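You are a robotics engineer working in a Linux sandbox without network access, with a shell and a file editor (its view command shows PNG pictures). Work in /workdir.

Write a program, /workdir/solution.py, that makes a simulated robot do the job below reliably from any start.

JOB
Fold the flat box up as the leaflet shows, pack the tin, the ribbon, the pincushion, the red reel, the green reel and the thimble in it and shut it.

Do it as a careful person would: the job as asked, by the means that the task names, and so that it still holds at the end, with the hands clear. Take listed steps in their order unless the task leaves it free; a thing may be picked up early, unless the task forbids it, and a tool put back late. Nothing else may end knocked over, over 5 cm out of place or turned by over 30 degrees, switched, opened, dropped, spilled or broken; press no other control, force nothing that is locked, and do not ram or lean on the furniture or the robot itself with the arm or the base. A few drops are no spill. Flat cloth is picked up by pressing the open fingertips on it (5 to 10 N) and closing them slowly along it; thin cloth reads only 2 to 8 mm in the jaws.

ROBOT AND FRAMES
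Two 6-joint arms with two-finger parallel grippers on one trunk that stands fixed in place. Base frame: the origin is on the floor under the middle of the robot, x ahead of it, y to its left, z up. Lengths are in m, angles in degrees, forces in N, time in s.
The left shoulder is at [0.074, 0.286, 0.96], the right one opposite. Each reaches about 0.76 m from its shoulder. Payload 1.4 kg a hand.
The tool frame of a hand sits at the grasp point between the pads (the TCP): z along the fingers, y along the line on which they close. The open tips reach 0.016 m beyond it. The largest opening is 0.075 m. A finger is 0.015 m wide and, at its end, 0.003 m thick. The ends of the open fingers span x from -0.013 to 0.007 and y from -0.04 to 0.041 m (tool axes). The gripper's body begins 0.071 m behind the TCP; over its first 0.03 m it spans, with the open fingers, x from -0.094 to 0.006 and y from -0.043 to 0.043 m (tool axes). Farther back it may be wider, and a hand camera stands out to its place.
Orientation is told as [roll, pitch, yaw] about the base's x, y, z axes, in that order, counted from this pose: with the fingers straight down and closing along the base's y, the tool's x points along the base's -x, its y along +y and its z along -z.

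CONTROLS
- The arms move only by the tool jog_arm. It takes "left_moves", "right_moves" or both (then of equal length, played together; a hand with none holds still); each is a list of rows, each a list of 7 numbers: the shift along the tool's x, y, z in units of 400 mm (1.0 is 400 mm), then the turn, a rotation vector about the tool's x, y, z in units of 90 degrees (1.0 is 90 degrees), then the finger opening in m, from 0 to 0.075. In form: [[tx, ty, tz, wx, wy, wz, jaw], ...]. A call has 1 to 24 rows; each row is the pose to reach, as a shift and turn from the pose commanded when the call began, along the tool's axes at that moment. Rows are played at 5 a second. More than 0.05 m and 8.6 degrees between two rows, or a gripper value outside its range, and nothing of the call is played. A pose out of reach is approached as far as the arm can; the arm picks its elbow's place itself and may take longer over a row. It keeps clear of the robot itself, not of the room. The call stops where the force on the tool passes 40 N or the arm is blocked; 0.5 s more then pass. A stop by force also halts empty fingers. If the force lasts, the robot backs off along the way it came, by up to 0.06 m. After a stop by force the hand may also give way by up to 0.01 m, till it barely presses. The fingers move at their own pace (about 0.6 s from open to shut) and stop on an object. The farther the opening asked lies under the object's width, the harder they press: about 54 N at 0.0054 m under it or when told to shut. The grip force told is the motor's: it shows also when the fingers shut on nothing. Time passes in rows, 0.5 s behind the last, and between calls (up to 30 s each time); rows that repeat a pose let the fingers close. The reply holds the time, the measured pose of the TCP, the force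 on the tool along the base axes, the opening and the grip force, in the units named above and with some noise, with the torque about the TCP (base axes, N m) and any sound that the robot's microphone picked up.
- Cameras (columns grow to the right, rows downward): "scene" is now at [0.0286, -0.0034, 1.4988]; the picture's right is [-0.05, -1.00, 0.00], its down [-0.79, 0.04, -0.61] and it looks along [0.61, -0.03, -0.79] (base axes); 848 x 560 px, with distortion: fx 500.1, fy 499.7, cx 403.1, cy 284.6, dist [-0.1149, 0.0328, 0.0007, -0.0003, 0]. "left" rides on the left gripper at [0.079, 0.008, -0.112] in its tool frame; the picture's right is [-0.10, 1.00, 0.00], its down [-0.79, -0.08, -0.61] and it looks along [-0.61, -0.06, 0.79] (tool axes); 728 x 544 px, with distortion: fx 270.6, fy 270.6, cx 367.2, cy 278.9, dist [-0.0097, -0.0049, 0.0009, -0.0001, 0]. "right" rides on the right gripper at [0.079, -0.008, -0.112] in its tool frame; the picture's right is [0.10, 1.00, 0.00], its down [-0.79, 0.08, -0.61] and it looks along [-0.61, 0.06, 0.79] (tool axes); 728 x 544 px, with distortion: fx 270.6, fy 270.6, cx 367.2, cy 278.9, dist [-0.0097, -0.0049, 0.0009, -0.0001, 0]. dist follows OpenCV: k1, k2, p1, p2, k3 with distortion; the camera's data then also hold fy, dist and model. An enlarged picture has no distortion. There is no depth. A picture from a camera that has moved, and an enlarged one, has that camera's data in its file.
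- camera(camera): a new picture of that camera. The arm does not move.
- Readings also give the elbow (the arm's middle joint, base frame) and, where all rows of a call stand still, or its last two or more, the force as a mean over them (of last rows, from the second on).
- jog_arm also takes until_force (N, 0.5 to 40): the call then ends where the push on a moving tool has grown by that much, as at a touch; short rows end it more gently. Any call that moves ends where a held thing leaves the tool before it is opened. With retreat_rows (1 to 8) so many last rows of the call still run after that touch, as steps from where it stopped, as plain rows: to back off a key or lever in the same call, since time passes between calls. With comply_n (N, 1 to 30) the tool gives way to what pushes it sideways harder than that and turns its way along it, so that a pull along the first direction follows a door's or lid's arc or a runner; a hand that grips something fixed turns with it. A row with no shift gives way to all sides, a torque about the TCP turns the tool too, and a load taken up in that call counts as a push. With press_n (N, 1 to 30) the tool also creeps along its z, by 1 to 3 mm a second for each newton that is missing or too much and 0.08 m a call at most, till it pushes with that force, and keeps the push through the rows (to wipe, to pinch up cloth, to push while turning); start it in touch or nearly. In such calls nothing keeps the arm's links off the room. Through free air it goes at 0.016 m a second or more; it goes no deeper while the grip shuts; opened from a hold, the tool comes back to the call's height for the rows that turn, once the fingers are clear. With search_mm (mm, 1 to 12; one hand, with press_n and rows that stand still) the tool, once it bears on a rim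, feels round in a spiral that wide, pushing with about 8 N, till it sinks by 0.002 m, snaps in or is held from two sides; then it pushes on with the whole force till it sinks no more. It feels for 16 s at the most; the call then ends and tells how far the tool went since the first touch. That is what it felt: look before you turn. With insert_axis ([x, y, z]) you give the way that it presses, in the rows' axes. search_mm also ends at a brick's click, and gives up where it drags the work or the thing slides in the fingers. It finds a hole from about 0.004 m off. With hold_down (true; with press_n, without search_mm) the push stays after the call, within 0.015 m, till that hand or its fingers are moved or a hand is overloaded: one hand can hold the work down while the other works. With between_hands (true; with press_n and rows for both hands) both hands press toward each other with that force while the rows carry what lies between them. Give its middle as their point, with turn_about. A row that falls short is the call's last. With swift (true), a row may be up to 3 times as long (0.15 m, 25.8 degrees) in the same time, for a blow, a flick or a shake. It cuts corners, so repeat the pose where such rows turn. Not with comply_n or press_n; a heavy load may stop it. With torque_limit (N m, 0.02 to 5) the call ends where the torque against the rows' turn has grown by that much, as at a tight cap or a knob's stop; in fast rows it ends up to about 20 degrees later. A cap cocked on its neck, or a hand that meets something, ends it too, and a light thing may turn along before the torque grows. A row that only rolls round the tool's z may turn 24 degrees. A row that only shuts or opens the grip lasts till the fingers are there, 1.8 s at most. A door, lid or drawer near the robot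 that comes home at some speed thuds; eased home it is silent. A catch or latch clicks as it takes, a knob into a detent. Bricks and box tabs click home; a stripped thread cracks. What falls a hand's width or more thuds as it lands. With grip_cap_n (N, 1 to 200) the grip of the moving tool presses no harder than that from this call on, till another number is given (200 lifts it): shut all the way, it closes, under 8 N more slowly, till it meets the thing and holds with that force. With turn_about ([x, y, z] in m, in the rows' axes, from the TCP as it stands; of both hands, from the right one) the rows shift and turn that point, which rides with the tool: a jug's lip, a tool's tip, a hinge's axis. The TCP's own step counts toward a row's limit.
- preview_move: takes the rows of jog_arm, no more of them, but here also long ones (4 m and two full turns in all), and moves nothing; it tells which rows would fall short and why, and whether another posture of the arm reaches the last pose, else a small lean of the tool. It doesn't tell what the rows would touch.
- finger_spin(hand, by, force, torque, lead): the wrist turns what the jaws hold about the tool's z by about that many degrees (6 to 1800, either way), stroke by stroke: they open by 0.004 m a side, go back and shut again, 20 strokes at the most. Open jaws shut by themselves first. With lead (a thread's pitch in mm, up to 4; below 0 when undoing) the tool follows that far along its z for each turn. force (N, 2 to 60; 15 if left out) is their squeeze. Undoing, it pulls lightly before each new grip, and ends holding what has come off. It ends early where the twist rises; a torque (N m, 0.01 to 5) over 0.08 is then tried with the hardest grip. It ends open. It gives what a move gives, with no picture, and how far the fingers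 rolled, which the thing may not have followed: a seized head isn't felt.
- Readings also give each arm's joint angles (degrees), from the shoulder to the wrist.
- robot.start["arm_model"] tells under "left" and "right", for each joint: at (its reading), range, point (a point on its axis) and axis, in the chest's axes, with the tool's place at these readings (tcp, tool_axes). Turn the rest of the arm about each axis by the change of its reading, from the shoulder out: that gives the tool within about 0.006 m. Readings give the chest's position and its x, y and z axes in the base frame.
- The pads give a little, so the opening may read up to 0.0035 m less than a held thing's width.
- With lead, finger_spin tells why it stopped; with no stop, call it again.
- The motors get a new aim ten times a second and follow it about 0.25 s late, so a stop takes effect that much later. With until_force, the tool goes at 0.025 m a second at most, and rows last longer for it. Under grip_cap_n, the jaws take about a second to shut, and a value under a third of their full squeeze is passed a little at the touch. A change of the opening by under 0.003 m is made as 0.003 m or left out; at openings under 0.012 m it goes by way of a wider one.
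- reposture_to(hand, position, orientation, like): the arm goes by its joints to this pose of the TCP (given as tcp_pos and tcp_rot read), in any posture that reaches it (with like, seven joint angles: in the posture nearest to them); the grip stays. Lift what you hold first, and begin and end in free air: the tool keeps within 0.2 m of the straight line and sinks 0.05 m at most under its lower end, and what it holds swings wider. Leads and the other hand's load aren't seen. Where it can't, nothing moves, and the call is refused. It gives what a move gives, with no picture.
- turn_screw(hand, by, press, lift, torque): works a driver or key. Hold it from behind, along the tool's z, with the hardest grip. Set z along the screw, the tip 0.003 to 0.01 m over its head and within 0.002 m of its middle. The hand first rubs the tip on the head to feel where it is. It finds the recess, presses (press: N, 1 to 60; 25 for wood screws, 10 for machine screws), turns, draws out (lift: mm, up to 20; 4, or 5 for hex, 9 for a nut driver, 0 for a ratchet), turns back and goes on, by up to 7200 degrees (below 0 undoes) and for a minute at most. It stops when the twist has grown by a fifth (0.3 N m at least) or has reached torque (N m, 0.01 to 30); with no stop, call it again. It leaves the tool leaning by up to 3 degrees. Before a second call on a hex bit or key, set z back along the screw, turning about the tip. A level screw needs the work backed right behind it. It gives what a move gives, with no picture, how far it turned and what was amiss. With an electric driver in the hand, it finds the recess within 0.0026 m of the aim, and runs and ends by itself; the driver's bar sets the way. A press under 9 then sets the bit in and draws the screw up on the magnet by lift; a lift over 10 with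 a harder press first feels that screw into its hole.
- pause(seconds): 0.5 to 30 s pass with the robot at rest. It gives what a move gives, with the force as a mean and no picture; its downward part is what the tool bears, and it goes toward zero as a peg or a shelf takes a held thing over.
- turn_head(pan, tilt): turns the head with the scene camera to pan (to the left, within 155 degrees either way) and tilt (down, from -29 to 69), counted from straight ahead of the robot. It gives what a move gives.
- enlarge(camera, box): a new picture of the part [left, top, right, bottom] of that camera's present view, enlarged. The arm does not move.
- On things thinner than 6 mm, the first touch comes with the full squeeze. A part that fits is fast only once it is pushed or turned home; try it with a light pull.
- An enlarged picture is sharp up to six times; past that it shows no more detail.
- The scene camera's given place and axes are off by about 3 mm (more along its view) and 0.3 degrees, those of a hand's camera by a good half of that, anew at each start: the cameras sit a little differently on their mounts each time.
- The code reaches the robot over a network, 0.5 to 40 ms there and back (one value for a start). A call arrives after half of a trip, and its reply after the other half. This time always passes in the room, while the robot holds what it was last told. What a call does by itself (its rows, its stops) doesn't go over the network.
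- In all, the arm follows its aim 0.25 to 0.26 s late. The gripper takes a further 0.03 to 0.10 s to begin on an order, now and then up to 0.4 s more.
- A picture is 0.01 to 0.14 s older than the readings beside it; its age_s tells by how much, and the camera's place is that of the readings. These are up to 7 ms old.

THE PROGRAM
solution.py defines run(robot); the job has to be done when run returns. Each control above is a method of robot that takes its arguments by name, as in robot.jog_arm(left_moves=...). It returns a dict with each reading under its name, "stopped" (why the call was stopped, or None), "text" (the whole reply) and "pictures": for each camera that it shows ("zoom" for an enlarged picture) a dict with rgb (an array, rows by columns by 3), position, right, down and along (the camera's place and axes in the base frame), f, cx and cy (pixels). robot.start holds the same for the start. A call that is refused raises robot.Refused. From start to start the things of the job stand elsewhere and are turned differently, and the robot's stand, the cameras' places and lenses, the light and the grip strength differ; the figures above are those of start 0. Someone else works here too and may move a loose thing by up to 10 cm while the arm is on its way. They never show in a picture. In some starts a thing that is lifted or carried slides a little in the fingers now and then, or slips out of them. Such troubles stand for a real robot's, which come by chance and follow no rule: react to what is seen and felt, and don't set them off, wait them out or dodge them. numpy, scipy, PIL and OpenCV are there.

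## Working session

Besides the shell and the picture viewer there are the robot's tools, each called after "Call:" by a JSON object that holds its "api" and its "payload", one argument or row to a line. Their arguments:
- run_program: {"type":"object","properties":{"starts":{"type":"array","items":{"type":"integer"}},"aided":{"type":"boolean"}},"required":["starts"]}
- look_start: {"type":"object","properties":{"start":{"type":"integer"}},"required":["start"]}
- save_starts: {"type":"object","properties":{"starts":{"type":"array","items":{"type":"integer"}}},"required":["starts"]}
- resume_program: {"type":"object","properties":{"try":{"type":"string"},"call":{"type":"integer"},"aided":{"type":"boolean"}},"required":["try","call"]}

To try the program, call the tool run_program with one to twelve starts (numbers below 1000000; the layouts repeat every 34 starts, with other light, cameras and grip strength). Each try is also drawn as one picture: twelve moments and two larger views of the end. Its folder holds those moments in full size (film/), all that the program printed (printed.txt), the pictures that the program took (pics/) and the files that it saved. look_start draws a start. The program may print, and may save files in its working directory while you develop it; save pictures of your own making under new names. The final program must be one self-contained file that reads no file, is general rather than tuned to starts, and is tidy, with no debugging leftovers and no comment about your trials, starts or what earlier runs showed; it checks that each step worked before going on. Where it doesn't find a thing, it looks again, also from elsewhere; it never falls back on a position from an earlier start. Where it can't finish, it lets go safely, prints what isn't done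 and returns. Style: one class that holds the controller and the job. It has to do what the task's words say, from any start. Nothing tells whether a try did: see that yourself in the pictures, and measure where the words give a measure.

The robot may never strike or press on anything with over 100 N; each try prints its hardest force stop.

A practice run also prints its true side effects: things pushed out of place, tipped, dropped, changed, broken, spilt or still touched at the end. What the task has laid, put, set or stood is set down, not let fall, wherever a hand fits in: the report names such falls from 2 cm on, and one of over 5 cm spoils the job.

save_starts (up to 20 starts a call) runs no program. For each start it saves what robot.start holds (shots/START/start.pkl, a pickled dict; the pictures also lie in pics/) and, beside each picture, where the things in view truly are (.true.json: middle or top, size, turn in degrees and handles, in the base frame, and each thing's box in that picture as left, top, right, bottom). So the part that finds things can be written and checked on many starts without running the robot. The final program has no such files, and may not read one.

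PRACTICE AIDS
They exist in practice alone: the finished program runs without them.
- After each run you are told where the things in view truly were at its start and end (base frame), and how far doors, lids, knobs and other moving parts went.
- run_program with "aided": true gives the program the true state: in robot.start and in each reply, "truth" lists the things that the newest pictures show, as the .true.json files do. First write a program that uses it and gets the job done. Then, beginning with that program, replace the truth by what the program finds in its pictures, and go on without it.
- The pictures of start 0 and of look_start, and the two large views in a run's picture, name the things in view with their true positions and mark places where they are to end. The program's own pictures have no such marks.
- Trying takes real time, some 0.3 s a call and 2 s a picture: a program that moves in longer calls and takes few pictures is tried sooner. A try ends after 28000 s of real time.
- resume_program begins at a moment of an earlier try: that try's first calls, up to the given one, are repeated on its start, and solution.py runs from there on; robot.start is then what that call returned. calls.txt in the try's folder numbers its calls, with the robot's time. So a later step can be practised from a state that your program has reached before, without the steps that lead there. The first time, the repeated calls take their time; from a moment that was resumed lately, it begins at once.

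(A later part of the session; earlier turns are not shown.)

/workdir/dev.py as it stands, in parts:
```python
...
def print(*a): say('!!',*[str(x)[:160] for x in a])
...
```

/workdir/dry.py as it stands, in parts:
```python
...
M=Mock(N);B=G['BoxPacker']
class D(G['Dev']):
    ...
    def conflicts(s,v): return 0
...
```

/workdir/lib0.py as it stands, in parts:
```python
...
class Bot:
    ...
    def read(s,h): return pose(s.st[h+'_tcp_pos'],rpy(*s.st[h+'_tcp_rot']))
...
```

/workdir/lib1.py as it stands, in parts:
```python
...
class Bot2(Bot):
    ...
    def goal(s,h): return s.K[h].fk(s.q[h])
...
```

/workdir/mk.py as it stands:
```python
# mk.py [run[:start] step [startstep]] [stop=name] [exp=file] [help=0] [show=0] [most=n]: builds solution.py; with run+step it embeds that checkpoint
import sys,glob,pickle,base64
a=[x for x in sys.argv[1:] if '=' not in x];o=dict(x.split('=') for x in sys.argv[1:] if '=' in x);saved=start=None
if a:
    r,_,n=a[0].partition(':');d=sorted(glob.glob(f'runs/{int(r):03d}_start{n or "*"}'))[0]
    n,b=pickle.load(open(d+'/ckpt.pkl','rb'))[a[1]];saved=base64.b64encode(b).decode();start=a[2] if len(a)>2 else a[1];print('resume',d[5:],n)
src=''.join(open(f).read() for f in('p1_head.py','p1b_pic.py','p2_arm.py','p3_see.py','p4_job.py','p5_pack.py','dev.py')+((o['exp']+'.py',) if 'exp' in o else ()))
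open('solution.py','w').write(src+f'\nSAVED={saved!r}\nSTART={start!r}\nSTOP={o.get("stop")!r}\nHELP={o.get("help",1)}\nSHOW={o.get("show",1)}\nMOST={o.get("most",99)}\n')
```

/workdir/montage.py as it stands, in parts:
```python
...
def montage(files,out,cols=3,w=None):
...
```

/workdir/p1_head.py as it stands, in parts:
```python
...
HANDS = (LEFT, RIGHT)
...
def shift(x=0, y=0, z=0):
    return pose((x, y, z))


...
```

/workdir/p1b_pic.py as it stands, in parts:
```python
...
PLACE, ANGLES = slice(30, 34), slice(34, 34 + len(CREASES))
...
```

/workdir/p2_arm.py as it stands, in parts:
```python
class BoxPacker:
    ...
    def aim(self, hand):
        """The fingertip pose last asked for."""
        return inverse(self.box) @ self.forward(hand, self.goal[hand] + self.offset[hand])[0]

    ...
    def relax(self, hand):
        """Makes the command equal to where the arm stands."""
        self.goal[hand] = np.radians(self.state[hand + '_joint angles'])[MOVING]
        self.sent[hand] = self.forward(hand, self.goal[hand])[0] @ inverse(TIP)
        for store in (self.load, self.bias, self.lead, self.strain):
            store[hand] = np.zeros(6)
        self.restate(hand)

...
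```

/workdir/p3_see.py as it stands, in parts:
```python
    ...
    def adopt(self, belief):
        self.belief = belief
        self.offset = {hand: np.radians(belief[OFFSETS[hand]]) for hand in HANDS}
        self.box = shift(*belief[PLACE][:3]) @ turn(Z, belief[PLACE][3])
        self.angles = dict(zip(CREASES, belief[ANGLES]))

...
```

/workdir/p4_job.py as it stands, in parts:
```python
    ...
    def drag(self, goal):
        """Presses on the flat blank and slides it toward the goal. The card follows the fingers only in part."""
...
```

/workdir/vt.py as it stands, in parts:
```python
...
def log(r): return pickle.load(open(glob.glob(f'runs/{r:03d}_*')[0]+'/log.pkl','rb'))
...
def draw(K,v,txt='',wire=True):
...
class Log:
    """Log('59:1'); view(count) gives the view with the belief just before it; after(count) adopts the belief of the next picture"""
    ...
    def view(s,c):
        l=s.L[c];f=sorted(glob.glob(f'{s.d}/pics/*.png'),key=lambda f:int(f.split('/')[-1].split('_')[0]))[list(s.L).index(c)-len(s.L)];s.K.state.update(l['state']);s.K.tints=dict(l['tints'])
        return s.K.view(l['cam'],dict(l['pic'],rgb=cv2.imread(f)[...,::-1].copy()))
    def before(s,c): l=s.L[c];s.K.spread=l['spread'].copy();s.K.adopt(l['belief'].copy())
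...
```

```bash
cd /workdir && sed -n '/# place/,$p' runs/060_start3/dev.txt | head -16 | cut -c1-200; echo; sed -n '/# place/,$p' runs/060_start19/dev.txt | grep -vE '^ +[0-9]+ g |^ > ' | cut -c1-200
```

```text
# place 85 t96
 > placing the box 0 85
   restate l(49,121,8.9) e(-0,-0,0) w0.0 f(0,0,12)
   restate r(-85,-98,6.3) e(-0,0,-0) w0.0 f(-3,-3,12)
!! placing the box: the arm was stopped: right hand would fall short: row 12, 13, 14 (row 12: the arm would meet the robot's body; short by 0.011 m and 0.0 degrees
  123 S (467,235,43.9) off(-1,7,2 y1.1) c [0, 0, 0]
 > placing the box 1 123
   restate l(28,131,8.2) e(-0,0,-0) w0.0 f(-0,1,11)
   restate r(-83,-96,6.3) e(-0,0,0) w0.0 f(-2,-2,12)
!! placing the box: the arm was stopped: right hand would fall short: row 12, 13, 14 (row 12: the arm would meet the robot's body; short by 0.011 m and 0.0 degrees
  153 S (466,234,43.7) off(-2,7,2 y0.3) c [0, 0, 0]
 > placing the box 2 153
   restate l(61,120,8.2) e(0,-0,0) w0.0 f(-0,0,12)
   restate r(-83,-107,6.1) e(-0,1,-0) w0.0 f(-3,-4,13)
!! placing the box: the arm was stopped: right hand would fall short: row 12, 13, 14 (row 12: the arm would meet the robot's body; short by 0.01 m and 0.0 degrees;
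  183 S (465,234,43.6) off(-1,7,2 y0.4) c [0, 0, 0]

# place 47 t63
   73 dragged l(23,373,7.7) e(3,6,1) w0.0 f(-3,-6,8) r(82,8,7.6) e(1,-2,1) w0.0 f(-4,-8,9) 
  84 S (397,222,-0.0) off(3,3,2 y0.0) c [0, 0, 0]
# far 84 t100
   117 lift l(93,-10,44.1) e(8,-2,6) w50.2 f(11,-2,1) fs=49 box(0,3,1 y1 t0)
  130 S (398,221,0.3) off(2,5,2 y0.7) fs=20/nan fbe=2/nan ffe=1/0 c [0, 0, 0]
   166 over l(40,27,26.0) e(2,-1,0) w29.8 f(6,1,9) fbe=-20 fs=144 ffe=-20 box(2,4,1 y0 t0)
  179 S (397,222,0.6) off(3,5,2 y0.4) fs=86/nan fbe=-8/nan ffe=-8/-8 c [0, 0, 0]
# near 179 t186
   210 tipped l(11,22,147.6) e(-0,2,-1) w2.2 f(7,0,-3) bac=13 fs=90 ns=44 box(-25,5,64 y1 t45)
  231 S (403,222,0.2) off(3,6,2 y0.8) ns=22/nan nbe=-0/nan nfe=-0/0 c [0, 0, 0]
   265 over l(-39,30,26.4) e(-1,2,-0) w29.4 f(-11,-2,11) nbe=-28 ns=147 box(3,5,1 y1 t0)
  278 S (403,221,-0.1) off(3,7,2 y0.1) ns=87/nan nbe=-13/nan nfe=-13/-12 c [0, 0, 0]
# ears 278 t279
   311 ear l(-71,22,34.4) e(-2,0,2) w1.9 f(2,-0,-2) nbe=158 box(2,7,3 y1 t0)
  332 S (398,223,0.7) off(5,5,3 y0.3) nbe=90/nan c [0, 0, 0]
   357 ear l(71,21,32.2) e(2,-1,0) w2.2 f(-4,0,-1) fbe=156 fs=91 box(7,6,3 y-1 t0)
  376 S (402,223,-0.5) off(5,6,3 y0.5) fbe=88/nan c [0, 0, 0]
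   409 ear l(-74,-22,33.4) e(-5,-1,1) w1.9 f(1,-1,-3) ns=91 nfe=156 box(-4,6,7 y2 t0)
  430 S (396,223,1.0) off(4,6,3 y1.0) nfe=22/88?? c [0, 0, 0]
   457 ear l(70,-20,32.1) e(1,2,0) w1.9 f(-6,2,1) fs=90 ffe=156 box(7,7,4 y0 t1)
  478 S (400,223,0.1) off(4,6,3 y0.9) ffe=89/88 c [0, 0, 0]
# front 478 t489
   506 up r(-42,-81,83.5) e(3,11,10) w44.8 f(-4,-5,1) inn=5 top=6 fro=87 box(11,13,4 y6 t1)
   511 over r(-44,-62,42.4) e(1,-8,-5) w63.7 f(-4,-8,7) inn=14 top=70 fro=91 nfe=94 box(12,15,3 y7 t0)
   524 down r(-48,-53,21.0) e(-3,6,2) w49.3 f(-2,-6,3) inn=38 top=97 ffe=91 fro=90 box(9,5,3 y8 t0)
   531 squeezed r(-56,-55,9.3) e(-11,4,-2) w8.6 f(-1,0,28) inn=108 top=72 box(15,19,6 y2 t3)
   540 squeezed r(-51,-57,6.1) e(-6,2,-5) w10.2 f(-0,-0,26) inn=109 top=70 box(17,13,3 y0 t0)
   549 squeezed r(-53,-62,6.6) e(-8,-3,-4) w8.3 f(-0,2,27) inn=108 top=72 box(14,8,3 y0 t1)
   heard click, click 557
   558 squeezed r(-52,-61,9.5) e(-7,-2,-1) w9.0 f(-2,-2,27) inn=100 top=81 box(16,11,3 y0 t0)
  571 S (413,227,-0.7) off(3,7,3 y0.7) top=90/80 inn=90/99 c [0, 0, 0]
# fw 571 t572
!! placing the box: the box is not where it was
  585 S (414,226,-0.8) off(2,8,3 y0.8) top=90/80 inn=90/99 c [0, 0, 0]
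!! placing the box: the box is not where it was
  599 S (414,226,-0.8) off(2,8,3 y0.8) top=90/80 inn=90/99 c [0, 0, 0]
!! placing the box: the box is not where it was
  613 S (414,227,-0.7) off(2,7,3 y0.7) top=90/80 inn=90/99 c [0, 0, 0]
!! placing the box: the box is not where it was
  627 S (413,227,-0.7) off(3,7,3 y0.7) top=90/80 inn=90/99 c [0, 0, 0]
  657 S (389,101,0.7) off(5,7,3 y1.3) top=90/80 inn=90/99 c [0, 0, 0]
   692 tipped r(16,-64,105.6) e(2,-1,2) w8.6 f(-5,-6,-3) lid=5 fw=38 inn=100 top=80 box(30,7,63 y1 t39)
  713 S (390,102,1.3) off(6,6,3 y0.7) top=90/80 inn=90/99 fw=18/nan c [0, 0, 0]
   755 over l(34,202,19.5) e(-4,-1,1) w31.7 f(2,0,3) fw=157 box(6,5,3 y1 t0)
  768 S (390,103,1.4) off(6,5,3 y0.6) top=90/80 inn=90/99 fw=93/nan c [0, 0, 0]
# nw 768 t755
!! folding the near wing: the box is not where it was
  799 S (390,102,1.3) off(6,6,3 y0.7) top=89/80 inn=90/99 nw=2/1 c [0, 0, 0]
!! folding the near wing: the box is not where it was
  830 S (390,102,1.3) off(6,5,3 y0.7) top=89/80 inn=90/99 nw=2/1 c [0, 0, 0]
!! folding the near wing: the box is not where it was
  861 S (390,102,1.3) off(6,6,3 y0.7) top=88/80 inn=90/99 nw=2/1 c [0, 0, 0]
!! folding the near wing: the box is not where it was
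  890 S (390,102,1.3) off(6,5,3 y0.7) top=88/80 inn=90/99 nw=2/1 c [0, 0, 0]
FAILED folding the near wing
```

```bash
cd /workdir && cat > tmp/t12.py <<'E'
exec(open('vt.py').read())
G=Log(sys.argv[1]);O=[]
for c in map(int,sys.argv[2:]):
    c=min(k for k in G.L if k>=c);v=G.view(c);G.before(c);im=draw(G.K,v,'%d: %d'%(c,G.K.conflicts(v)),True);im[v.evidence<-.5]//=np.uint8([1,2,2]);im[v.evidence>.5]//=np.uint8([3,1,3]);O.append(cv2.resize(im,(728,544)))
montage(O,'tmp/m1.png',len(O),min(728,1560//len(O)))
E
python3 -c "
import pickle;L=pickle.load(open('runs/060_start19/log.pkl','rb'));print([(l['count'],l['cam'][0]) for l in L if 570<l['count']<590 or 768<l['count']<800])"; python3 tmp/t12.py 60:19 572 774
cat > tmp/s3.py <<'E'
import sys;sys.argv=['x','3'];src=open('dry.py').read().split("G['run'](M)")[0];exec(src)
d=D(M);[d.relax(h) for h in HANDS];d.belief[PLACE]=467,235,740,43.9;d.adopt(d.belief);d.edge=243;d.leaflet=660;M.name='place';d.drag(shift(390,226,740));print(M.m,G['OUT'],np.degrees(d.goal['right']).round(),(d.box@d.aim('right'))[:3,3])
E
python3 tmp/s3.py
```

```text
[(571, 'r'), (576, 'r'), (583, 's'), (584, 'l'), (585, 'r'), (773, 'l'), (786, 'r'), (797, 's'), (798, 'l'), (799, 'r')]
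{'cmd': (156, 15, '', 'drag'), 'hands': (152, 15, '', 'drag'), 'cplate': (46, 15, 'r28[172  24 812]', 'drag'), 'low': (57, 7, 'l', 'drag'), 'leaf': (144, 9, 'r', 'drag')} ['   restate r(-70,-656,199.8) e(0,-0,1) w74.9 f(0,0,0)', '  press [[432.0, 271.0]]', '  press [[398.0, 349.0], [479.0, 107.0]]', '  at [414. 226. 740.  13.]'] [ 60.  49.  90.  17. 104.  27.] [330.  118.4 746.5]
```

View /workdir/tmp/m1.png

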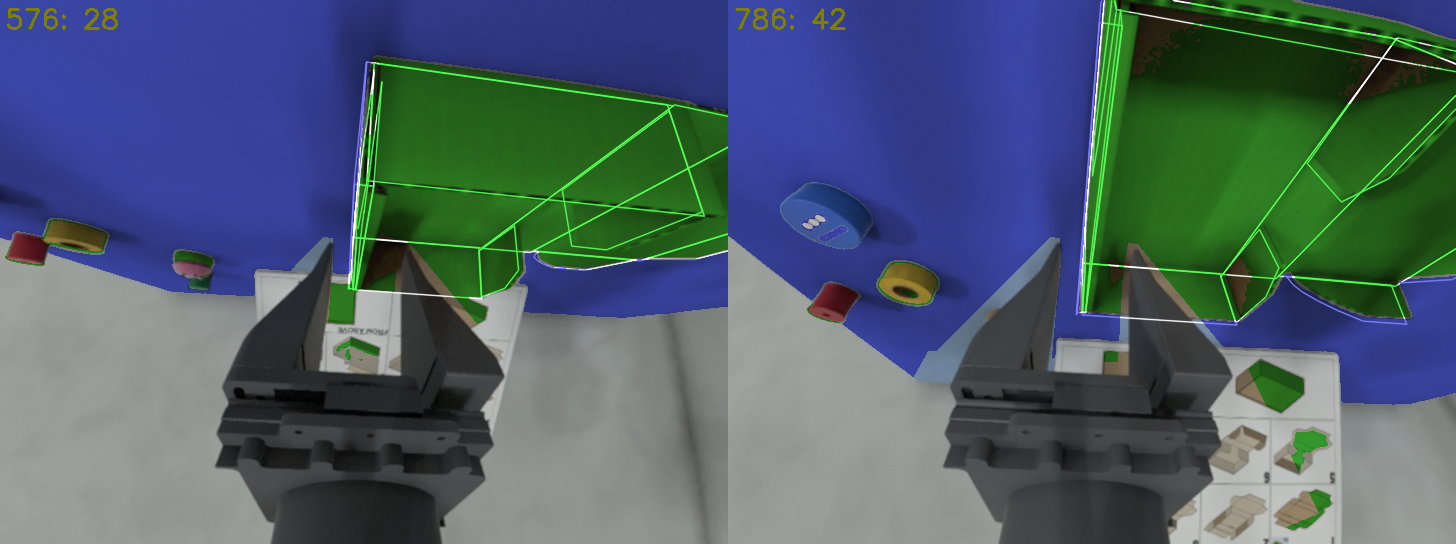

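```bash
cd /workdir && ls && wc -l p*.py dev.py mk.py dry.py
```

```text
base.py
cal0.py
dev.py
dry.py
e2.py
e3.py
ecal.py
exp.py
fold.py
k1.py
lay.py
lib0.py
lib1.py
maps.py
mk.py
mk.sh
model0.py
montage.py
old
p1_head.py
p1b_pic.py
p2_arm.py
p3_see.py
p4_job.py
p5_pack.py
pics
pp.sh
runs
s19.py
s19b.py
shots
solution.py
start0
tmp
tr.py
v.py
vt.py
w.py
  200 p1_head.py
  142 p1b_pic.py
  273 p2_arm.py
  235 p3_see.py
  462 p4_job.py
  163 p5_pack.py
   85 dev.py
    8 mk.py
   97 dry.py
 1665 total
```

```bash
cd /workdir && cat p1_head.py p1b_pic.py
```

```text
"""Folds a flat mailer box, packs six sewing things in it and shuts it. Lengths are in mm."""
from types import SimpleNamespace

import cv2
import numpy as np
from scipy.linalg import block_diag
from scipy.spatial import ConvexHull
from scipy.spatial.transform import Rotation

LEFT, RIGHT, SCENE = 'left', 'right', 'scene'
HANDS = (LEFT, RIGHT)
X, Y, Z = np.eye(3)
ZERO = np.zeros(3)


class Failed(Exception):
    """A step did not have the effect that it should have."""


class Slipped(Failed):
    """What the fingers held has left them."""


def unit(v):
    return np.asarray(v, float) / np.linalg.norm(v)


def sin(degrees):
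    return np.sin(np.radians(degrees))


def cos(degrees):
    return np.cos(np.radians(degrees))


def rotation(vector):
    return cv2.Rodrigues(np.asarray(vector, float))[0]


def rotation_vector(matrix):
    return Rotation.from_matrix(matrix).as_rotvec()


def pose(position=ZERO, axes=np.eye(3)):
    result = np.eye(4)
    result[:3, :3], result[:3, 3] = axes, position
    return result


def shift(x=0, y=0, z=0):
    return pose((x, y, z))


def turn(axis, degrees, point=ZERO):
    """The turn about the line through point."""
    axes = rotation(unit(axis) * np.radians(degrees))
    return pose(point - axes @ point, axes)


def apply(frame, points):
    return np.asarray(points, float) @ frame[:3, :3].T + frame[:3, 3]


def inverse(frame):
    return pose(-frame[:3, 3] @ frame[:3, :3], frame[:3, :3].T)


def blend(a, b, share):
    return pose(a[:3, 3] + share * (b[:3, 3] - a[:3, 3]),
                a[:3, :3] @ rotation(share * rotation_vector(a[:3, :3].T @ b[:3, :3])))


def stages(a, b, length, degrees):
    """How many steps of that length and turn lead from one pose to the other."""
    angle = np.degrees(np.linalg.norm(rotation_vector(a[:3, :3].T @ b[:3, :3])))
    return max(1, int(np.ceil(max(np.linalg.norm(b[:3, 3] - a[:3, 3]) / length, angle / degrees))))


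def tool(tip, along, camera):
    """The pose with the fingertips at tip, the fingers pointing along and the camera on the given side."""
    z = unit(along)
    x = unit(camera - z * (z @ camera))
    return pose(tip, np.c_[x, np.cross(z, x), z])


def leaning(toward, degrees):
    """Straight down, tipped so that the fingers point that many degrees toward a level direction."""
    return unit(toward) * sin(degrees) - Z * cos(degrees)


def level(heading):
    return X * cos(heading) + Y * sin(heading)


def slanted(tip, heading, lean, roll=0):
    """The pose whose fingers point toward a heading by lean, with the camera behind them and then rolled."""
    return tool(tip, leaning(level(heading), lean), -level(heading)) @ turn(Z, roll)


def key(target, jaw=None, force=ZERO, moment=ZERO, rows=1):
    """A point of a path: fingertip pose, opening, and the force and moment that the hand exerts there."""
    return target, jaw, np.r_[force, moment].astype(float), rows


def bulge(axes, direction, height=0):
    """How far the shut fingers stand out from the middle of their tips in a direction, up to a height above it."""
    corners = np.array([(x, y, 0) for x in (7.5, -7.5) for y in (2.5, -2.5)]) @ axes.T
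    edges = np.array([(x, y, -1) for x in (0, -0.95) for y in (0.29, -0.29)]) @ axes.T
    lengths = np.clip((height - corners[:, 2]) / np.maximum(edges[:, 2], 0.1), 0, 70) if height else np.zeros(4)
    return max((corners @ direction).max(), ((corners + edges * lengths[:, None]) @ direction).max())


def ramp(x, *pairs):
    """The value at x of the broken line through x0, y0, x1, y1 and so on."""
    return np.interp(x, pairs[::2], pairs[1::2])


def swung(out, angle):
    """The direction along a panel that stands at the angle, and the direction in which it folds on."""
    return out * cos(angle) + Z * sin(angle), Z * cos(angle) - out * sin(angle)


# The arms.
MOVING = [0, 1, 3, 4, 5, 6]                                # the joints of a reading that exist
STIFFNESS = np.array([80e3, 80e3, 80e3, 10e3, 10e3, 10e3])   # N mm per radian
FRICTION = np.radians([0.22, 1.35, 1.0, 0.8, 0.75, 0.85])    # how far a joint trails its command
MOST_STRAIN = np.radians(16.5)                             # a joint that trails more counts as blocked
TIP = shift(-3, 0, 12.5)                                   # between the fingertips, in the tool frame
DOWN = np.diag([-1.0, 1, -1])                              # the tool's axes at roll, pitch and yaw 0
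OPEN = 75
MOUNT = 160, 885                                           # x and z of the front edge of the plate under the arms
PARK = {LEFT: tool((300, 520, 900), leaning((1, 1, 0), 15), -X - Y),
        RIGHT: tool((300, -400, 900), leaning((1, 0, 0), 15), -X)}
WATCH = {LEFT: slanted((-35, 255, 190), -75, 27), RIGHT: slanted((0, -200, 170), 90, 27)}   # from the box's middle
GAUGE = {LEFT: [slanted((400, 430, 900), -90, 10), slanted((400, 170, 920), 0, 0),        # for finding the arms' offsets
                slanted((440, 110, 860), 90, 0), slanted((400, 370, 860), -90, 47, -90)],
         RIGHT: [slanted((400, -50, 920), 90, 15), slanted((370, 40, 900), 0, 15),
                 slanted((420, 120, 860), 92, 45, 50), slanted((370, 120, 860), 88, 40, -70)]}
LOOKOUTS = [slanted((330, -170, 940), 10, 10), slanted((480, -120, 940), 20, 30), slanted((400, 60, 980), 60, 20)]
# Ways to take a thing: the fingers' lean forward and sideways, and how far they stay short of its middle.
SLANTS = [(22, 0, 0), (30, 0, 0), (40, 0, 0), (50, 0, 0), (50, 0, 7), (50, 0, 14), (55, 0, 7), (55, 0, 15), (5, 13, 0)]
LIFTS = [(-8, 4.5), (12, 3), (-22, 6), (22, 4.5), (2, 7.5)]   # places along an edge, and leans, for taking it up

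# The blank: where its creases lie, and how wide the panels are.
SIDE, WALL, EAR, CARD = 86.5, 53.5, 63.3, 3
FRONT, BACK, LID, FLAP, WING = -66.5, 66.5, 119.6, 243.1, 82


def mirrored(half):
    return half + [(-x, y) for x, y in half[::-1]]


def blank():
    """Each panel: its parent, a point of its crease, the way outward from that, and its outline when flat."""
    panels = {
        'base': (None, ZERO, X, mirrored([(SIDE, FRONT), (SIDE, BACK)])),
        'front': ('base', FRONT * Y, -Y, mirrored([(SIDE, FRONT), (88, -71.5), (88, -119.5)])),
        'top': ('front', -119.5 * Y, -Y, mirrored([(84, -119.5), (84, -126.3)])),
        'inner': ('top', -126.3 * Y, -Y, mirrored([(83.5, -126.3), (81.2, -177), (66, -177), (62.8, -180),
                                                   (32.8, -180), (28.5, -177)])),
        'back': ('base', BACK * Y, Y, mirrored([(87, BACK), (87, LID)])),
        'lid': ('back', LID * Y, Y, mirrored([(83, LID), (83, FLAP)])),
        'flap': ('lid', FLAP * Y, Y, mirrored([(77.3, FLAP), (65.5, 287.7)]))}
    for sign, name in ((1, 'far'), (-1, 'near')):
        def outline(points, along=1):
            return [(sign * x, along * y) for x, y in points]
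        panels[name + ' side'] = ('base', sign * SIDE * X, sign * X,
                                  outline([(SIDE, -63.5), (140, -63.5), (140, 63.5), (SIDE, 63.5)]))
        panels[name + ' wing'] = ('lid', sign * WING * X, sign * X, outline([
            (WING, 126.3), (92, 128.3), (100, 133.5), (109, 143.5), (118.5, 158), (127.6, 176), (127.6, 218.7), (WING, 237.5)]))
        for along, end in ((1, ' back ear'), (-1, ' front ear')):
            panels[name + end] = (name + ' side', along * EAR * Y, along * Y,
                                  outline([(90, EAR), (138.2, EAR), (138.2, 103), (128, 123), (90, 123)], along))
    return panels


PANELS = blank()


def folded(angles):
    """How each panel is moved from where it lies flat, with the creases at these angles."""
    frames = {}
    for name, (parent, point, out, _) in PANELS.items():
        fold = turn(np.cross(out, Z), angles.get(name, 0), point + Z * CARD / 2)
        frames[name] = frames[parent] @ fold if parent else fold
    return frames


def one_finger(tip, out, lean, jaw, force, tilt=0, rows=1, camera=Y):
    """The key at which the outer of the open fingers exerts a force with its tip. The fingers point inward
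    by lean and away from the camera's side by tilt."""
    hand = turn(np.cross(Z, out), lean) @ turn(np.cross(camera, Z), -tilt) @ tool(ZERO, -Z, camera)
    middle = tip - hand[:3, 1] * np.sign(hand[:3, 1] @ out) * jaw / 2
    return key(shift(*middle) @ hand, jaw, force, np.cross(tip - middle, force), rows)


def nudge(y, z, lean, force=ZERO, rows=1):
    """The key at which shut fingers that point toward the front by lean push on the middle of the lid."""
    return key(shift(0, y, z) @ turn(X, -lean) @ tool(ZERO, -Z, -X), 0, force, rows=rows)



def slab(outline):
    """Points along a panel's edges, the edges' directions, and the planes that bound the panel."""
    corners = np.c_[outline, np.zeros(len(outline))]
    points, directions = [], []
    for a, b in zip(corners, np.roll(corners, 1, 0)):
        count = int(np.linalg.norm(b - a) / 5)
        points += [a + (b - a) * (k + 0.5) / count + Z * z for k in range(count) for z in (0, CARD)]
        directions += [unit(b - a)] * 2 * count
    planes = ConvexHull(np.vstack([corners, corners + Z * CARD])).equations
    return np.array(points), np.array(directions), np.unique(planes.round(5), axis=0)


def carried(name):
    """The panel and all that hang on it."""
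    return [name] + [other for child, panel in PANELS.items() if panel[0] == name for other in carried(child)]


SLABS = {name: slab(panel[3]) for name, panel in PANELS.items()}
CREASES = list(PANELS)[1:]
OWNERS = np.concatenate([[name] * len(SLABS[name][0]) for name in PANELS])


def interior(name, margin=9):
    """Points all over a panel that keep a margin from its edges."""
    points = grid(np.array([0, 50, CARD / 2]), 250, 10).reshape(-1, 3)
    upright = SLABS[name][2][SLABS[name][2][:, 2] == 0]
    return points[(points @ upright[:, :3].T + upright[:, 3]).max(1) < -margin]


def covered(frames, eye, rays):
    """Which of the rays from the eye meet one of these panels."""
    result = np.zeros(len(rays), bool)
    for name, frame in frames.items():
        planes = SLABS[name][2] @ inverse(frame)
        slopes = planes[:, :3] @ rays.T + 1e-12
        lengths = -(planes @ np.r_[eye, 1])[:, None] / slopes
        result |= np.where(slopes < 0, lengths, 0).max(0) < np.where(slopes > 0, lengths, np.inf).min(0)
    return result


# What is estimated from pictures, in mm and degrees: the joints' offsets, the errors of the cameras' mounts,
# the box's place and turn, and the creases' angles.
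OFFSETS = {LEFT: slice(0, 6), RIGHT: slice(6, 12)}
MOUNTS = {LEFT: slice(12, 18), RIGHT: slice(18, 24), SCENE: slice(24, 30)}
PLACE, ANGLES = slice(30, 34), slice(34, 34 + len(CREASES))
DOUBT = np.r_[[2, 1.2, 1.2, 2, 1.5, 3] * 2, [0.9, 0.9, 2.5, 0.15, 0.15, 0.15] * 2, 3, 3, 6, 0.3, 0.3, 0.3,
              50, 50, 1.5, 10, [0.3] * len(CREASES)]
WOBBLE = np.array([1.2, 1.2, 1.2, 0.25, 0.25, 0.25])        # what is off anew in each picture
TABLE = 740


def small(motion):
    return pose(motion[:3], rotation(np.radians(motion[3:])))


def pixels(view, points):
    """Where points of the camera's frame lie in the picture."""
    depth = np.maximum(points[..., 2], 1)
    x, y = points[..., 0] / depth, points[..., 1] / depth
    k1, k2, p1, p2, k3 = view.lens
    r = np.minimum(x * x + y * y, 3)
    scale = 1 + r * (k1 + r * (k2 + r * k3)) + 2 * (p1 * y + p2 * x)
    return np.stack([x * scale + p2 * r, y * scale + p1 * r], -1) * view.focal + view.centre


def sample(image, at):
    return cv2.remap(image, np.clip(at, -9, 9999).astype(np.float32), None, cv2.INTER_LINEAR)


def tints(rgb):
    """The smoothed picture, and each pixel's warmth and greenness."""
    smooth = cv2.GaussianBlur(rgb.astype(np.float32), (0, 0), 1) + 2
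    red, green, blue = np.log(smooth).transpose(2, 0, 1)
    return smooth, np.dstack([red - blue, green - (red + blue) / 2])


def table_tint(rgb):
    """The tint of the bluest large area."""
    smooth, tint = tints(rgb)
    tint = tint[smooth.max(2) > 45]
    warmth = np.percentile(tint[:, 0], 5)
    for _ in range(3):
        warmth, greenness = np.median(tint[np.abs(tint[:, 0] - warmth) < 0.12], axis=0)
    return np.array([warmth, greenness])


def colours(rgb, table):
    """Each pixel's tint relative to the table, what speaks for card (1) or table (-1), and a contrast
    that steps up from table to card."""
    smooth, tint = tints(rgb)
    tint -= table
    plain = (np.abs(tint[..., 1]) < 0.22) & (smooth.max(2) > 22)
    evidence = plain * (1.0 * (np.abs(tint[..., 0] - 0.95) < 0.33) - (np.abs(tint[..., 0]) < 0.2))
    contrast = smooth[..., 0] - np.exp(table[0] + 0.42) * smooth[..., 2]
    return tint, evidence.astype(np.float32), contrast.astype(np.float32)


def grid(centre, reach, step):
    """Points of a level square; x grows with the column and y with the row."""
    x, y = np.meshgrid(*[np.arange(-(reach // step), reach // step + 1) * step] * 2)
    return centre + np.dstack([x, y, 0 * x])


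def thing(radius, height, shown, middle, warmth, greenness, grasp, slot):
    """A round thing. The part of it whose tint lies in these ranges has the radius shown and its middle that high.
    The fingertips take it at the height grasp; slot is its place in the box and the fingers' heading there."""
    return SimpleNamespace(radius=radius, height=height, shown=shown, middle=middle,
                           tints=np.transpose([warmth, greenness]), grasp=grasp, slot=slot)


THINGS = {'tin': thing(24, 20, 24, 10, (-3, -0.3), (-0.5, 0.1), 9, (-41, 28, 90)),
          'ribbon': thing(23, 20, 23, 11, (1.2, 4), (0.22, 2), 9, (0, -17, 90)),
          'pincushion': thing(23, 28, 21, 18, (0.4, 1.15), (-0.8, -0.24), 9, (41, 29, 90)),
          'red reel': thing(16, 30, 16, 16, (1.12, 4), (-2, -0.38), 14, (-52, -22, 90)),
          'green reel': thing(16, 30, 16, 16, (-1, 0.65), (0.33, 2), 14, (52, -22, 90)),
          'thimble': thing(10, 23, 7, 20, (0.22, 0.6), (-0.12, 0.12), 11, (0, 30, 0))}


def hand_balls(jaw):
    """Balls (x, y, z, radius) that cover fingers, gripper and camera, in the fingertips' frame."""
    finger = [(0, 2, -4, 6), (-5, 4, -20, 10), (-5, 7, -42, 13), (-29, 7, -44, 13)]
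    finger += [(x, 12, -70, 14) for x in (-5, -27, -49, -71)]
    balls = [(x, side * (jaw / 2 + y), z, radius) for x, y, z, radius in finger for side in (1, -1)]
    balls += [(x, y, -96, 16) for x in (-7, -41, -75) for y in (-29, 0, 29)] + [(-41, 0, z, 31) for z in (-117, -142, -167)]
    return np.array(balls + [(93, 0, -134, 18), (58, 0, -139, 8), (23, 0, -139, 8)])


def hand_hulls(jaw):
    """The corners of each finger and of the gripper's body, in the fingertips' frame."""
    finger = [(x, y, 4) for x in (-9, 9) for y in (-1, 4)] + [(x, y, -74) for x in (-86, 11) for y in (-1, 28)]
    body = [(x, y, z) for x in (-94, 11) for y in (-50, 50) for z in (-74, -110)]
    return [(finger + jaw / 2 * Y) * (1, side, 1) for side in (1, -1)] + [np.array(body)]


def off_mount(frame, gap=34):
    """The fingertip pose (base frame), moved forward as far as the hand needs to pass the arms' mounting plate."""
    balls = hand_balls(OPEN)
    x, _, z = apply(frame, balls[:, :3]).T
    room = (balls[:, 3] + gap) ** 2 - np.maximum(np.abs(z - MOUNT[1]) - 10, 0) ** 2
    return shift(x=max(0, np.where(room > 0, MOUNT[0] + np.sqrt(np.abs(room)) - x, 0).max())) @ frame
```

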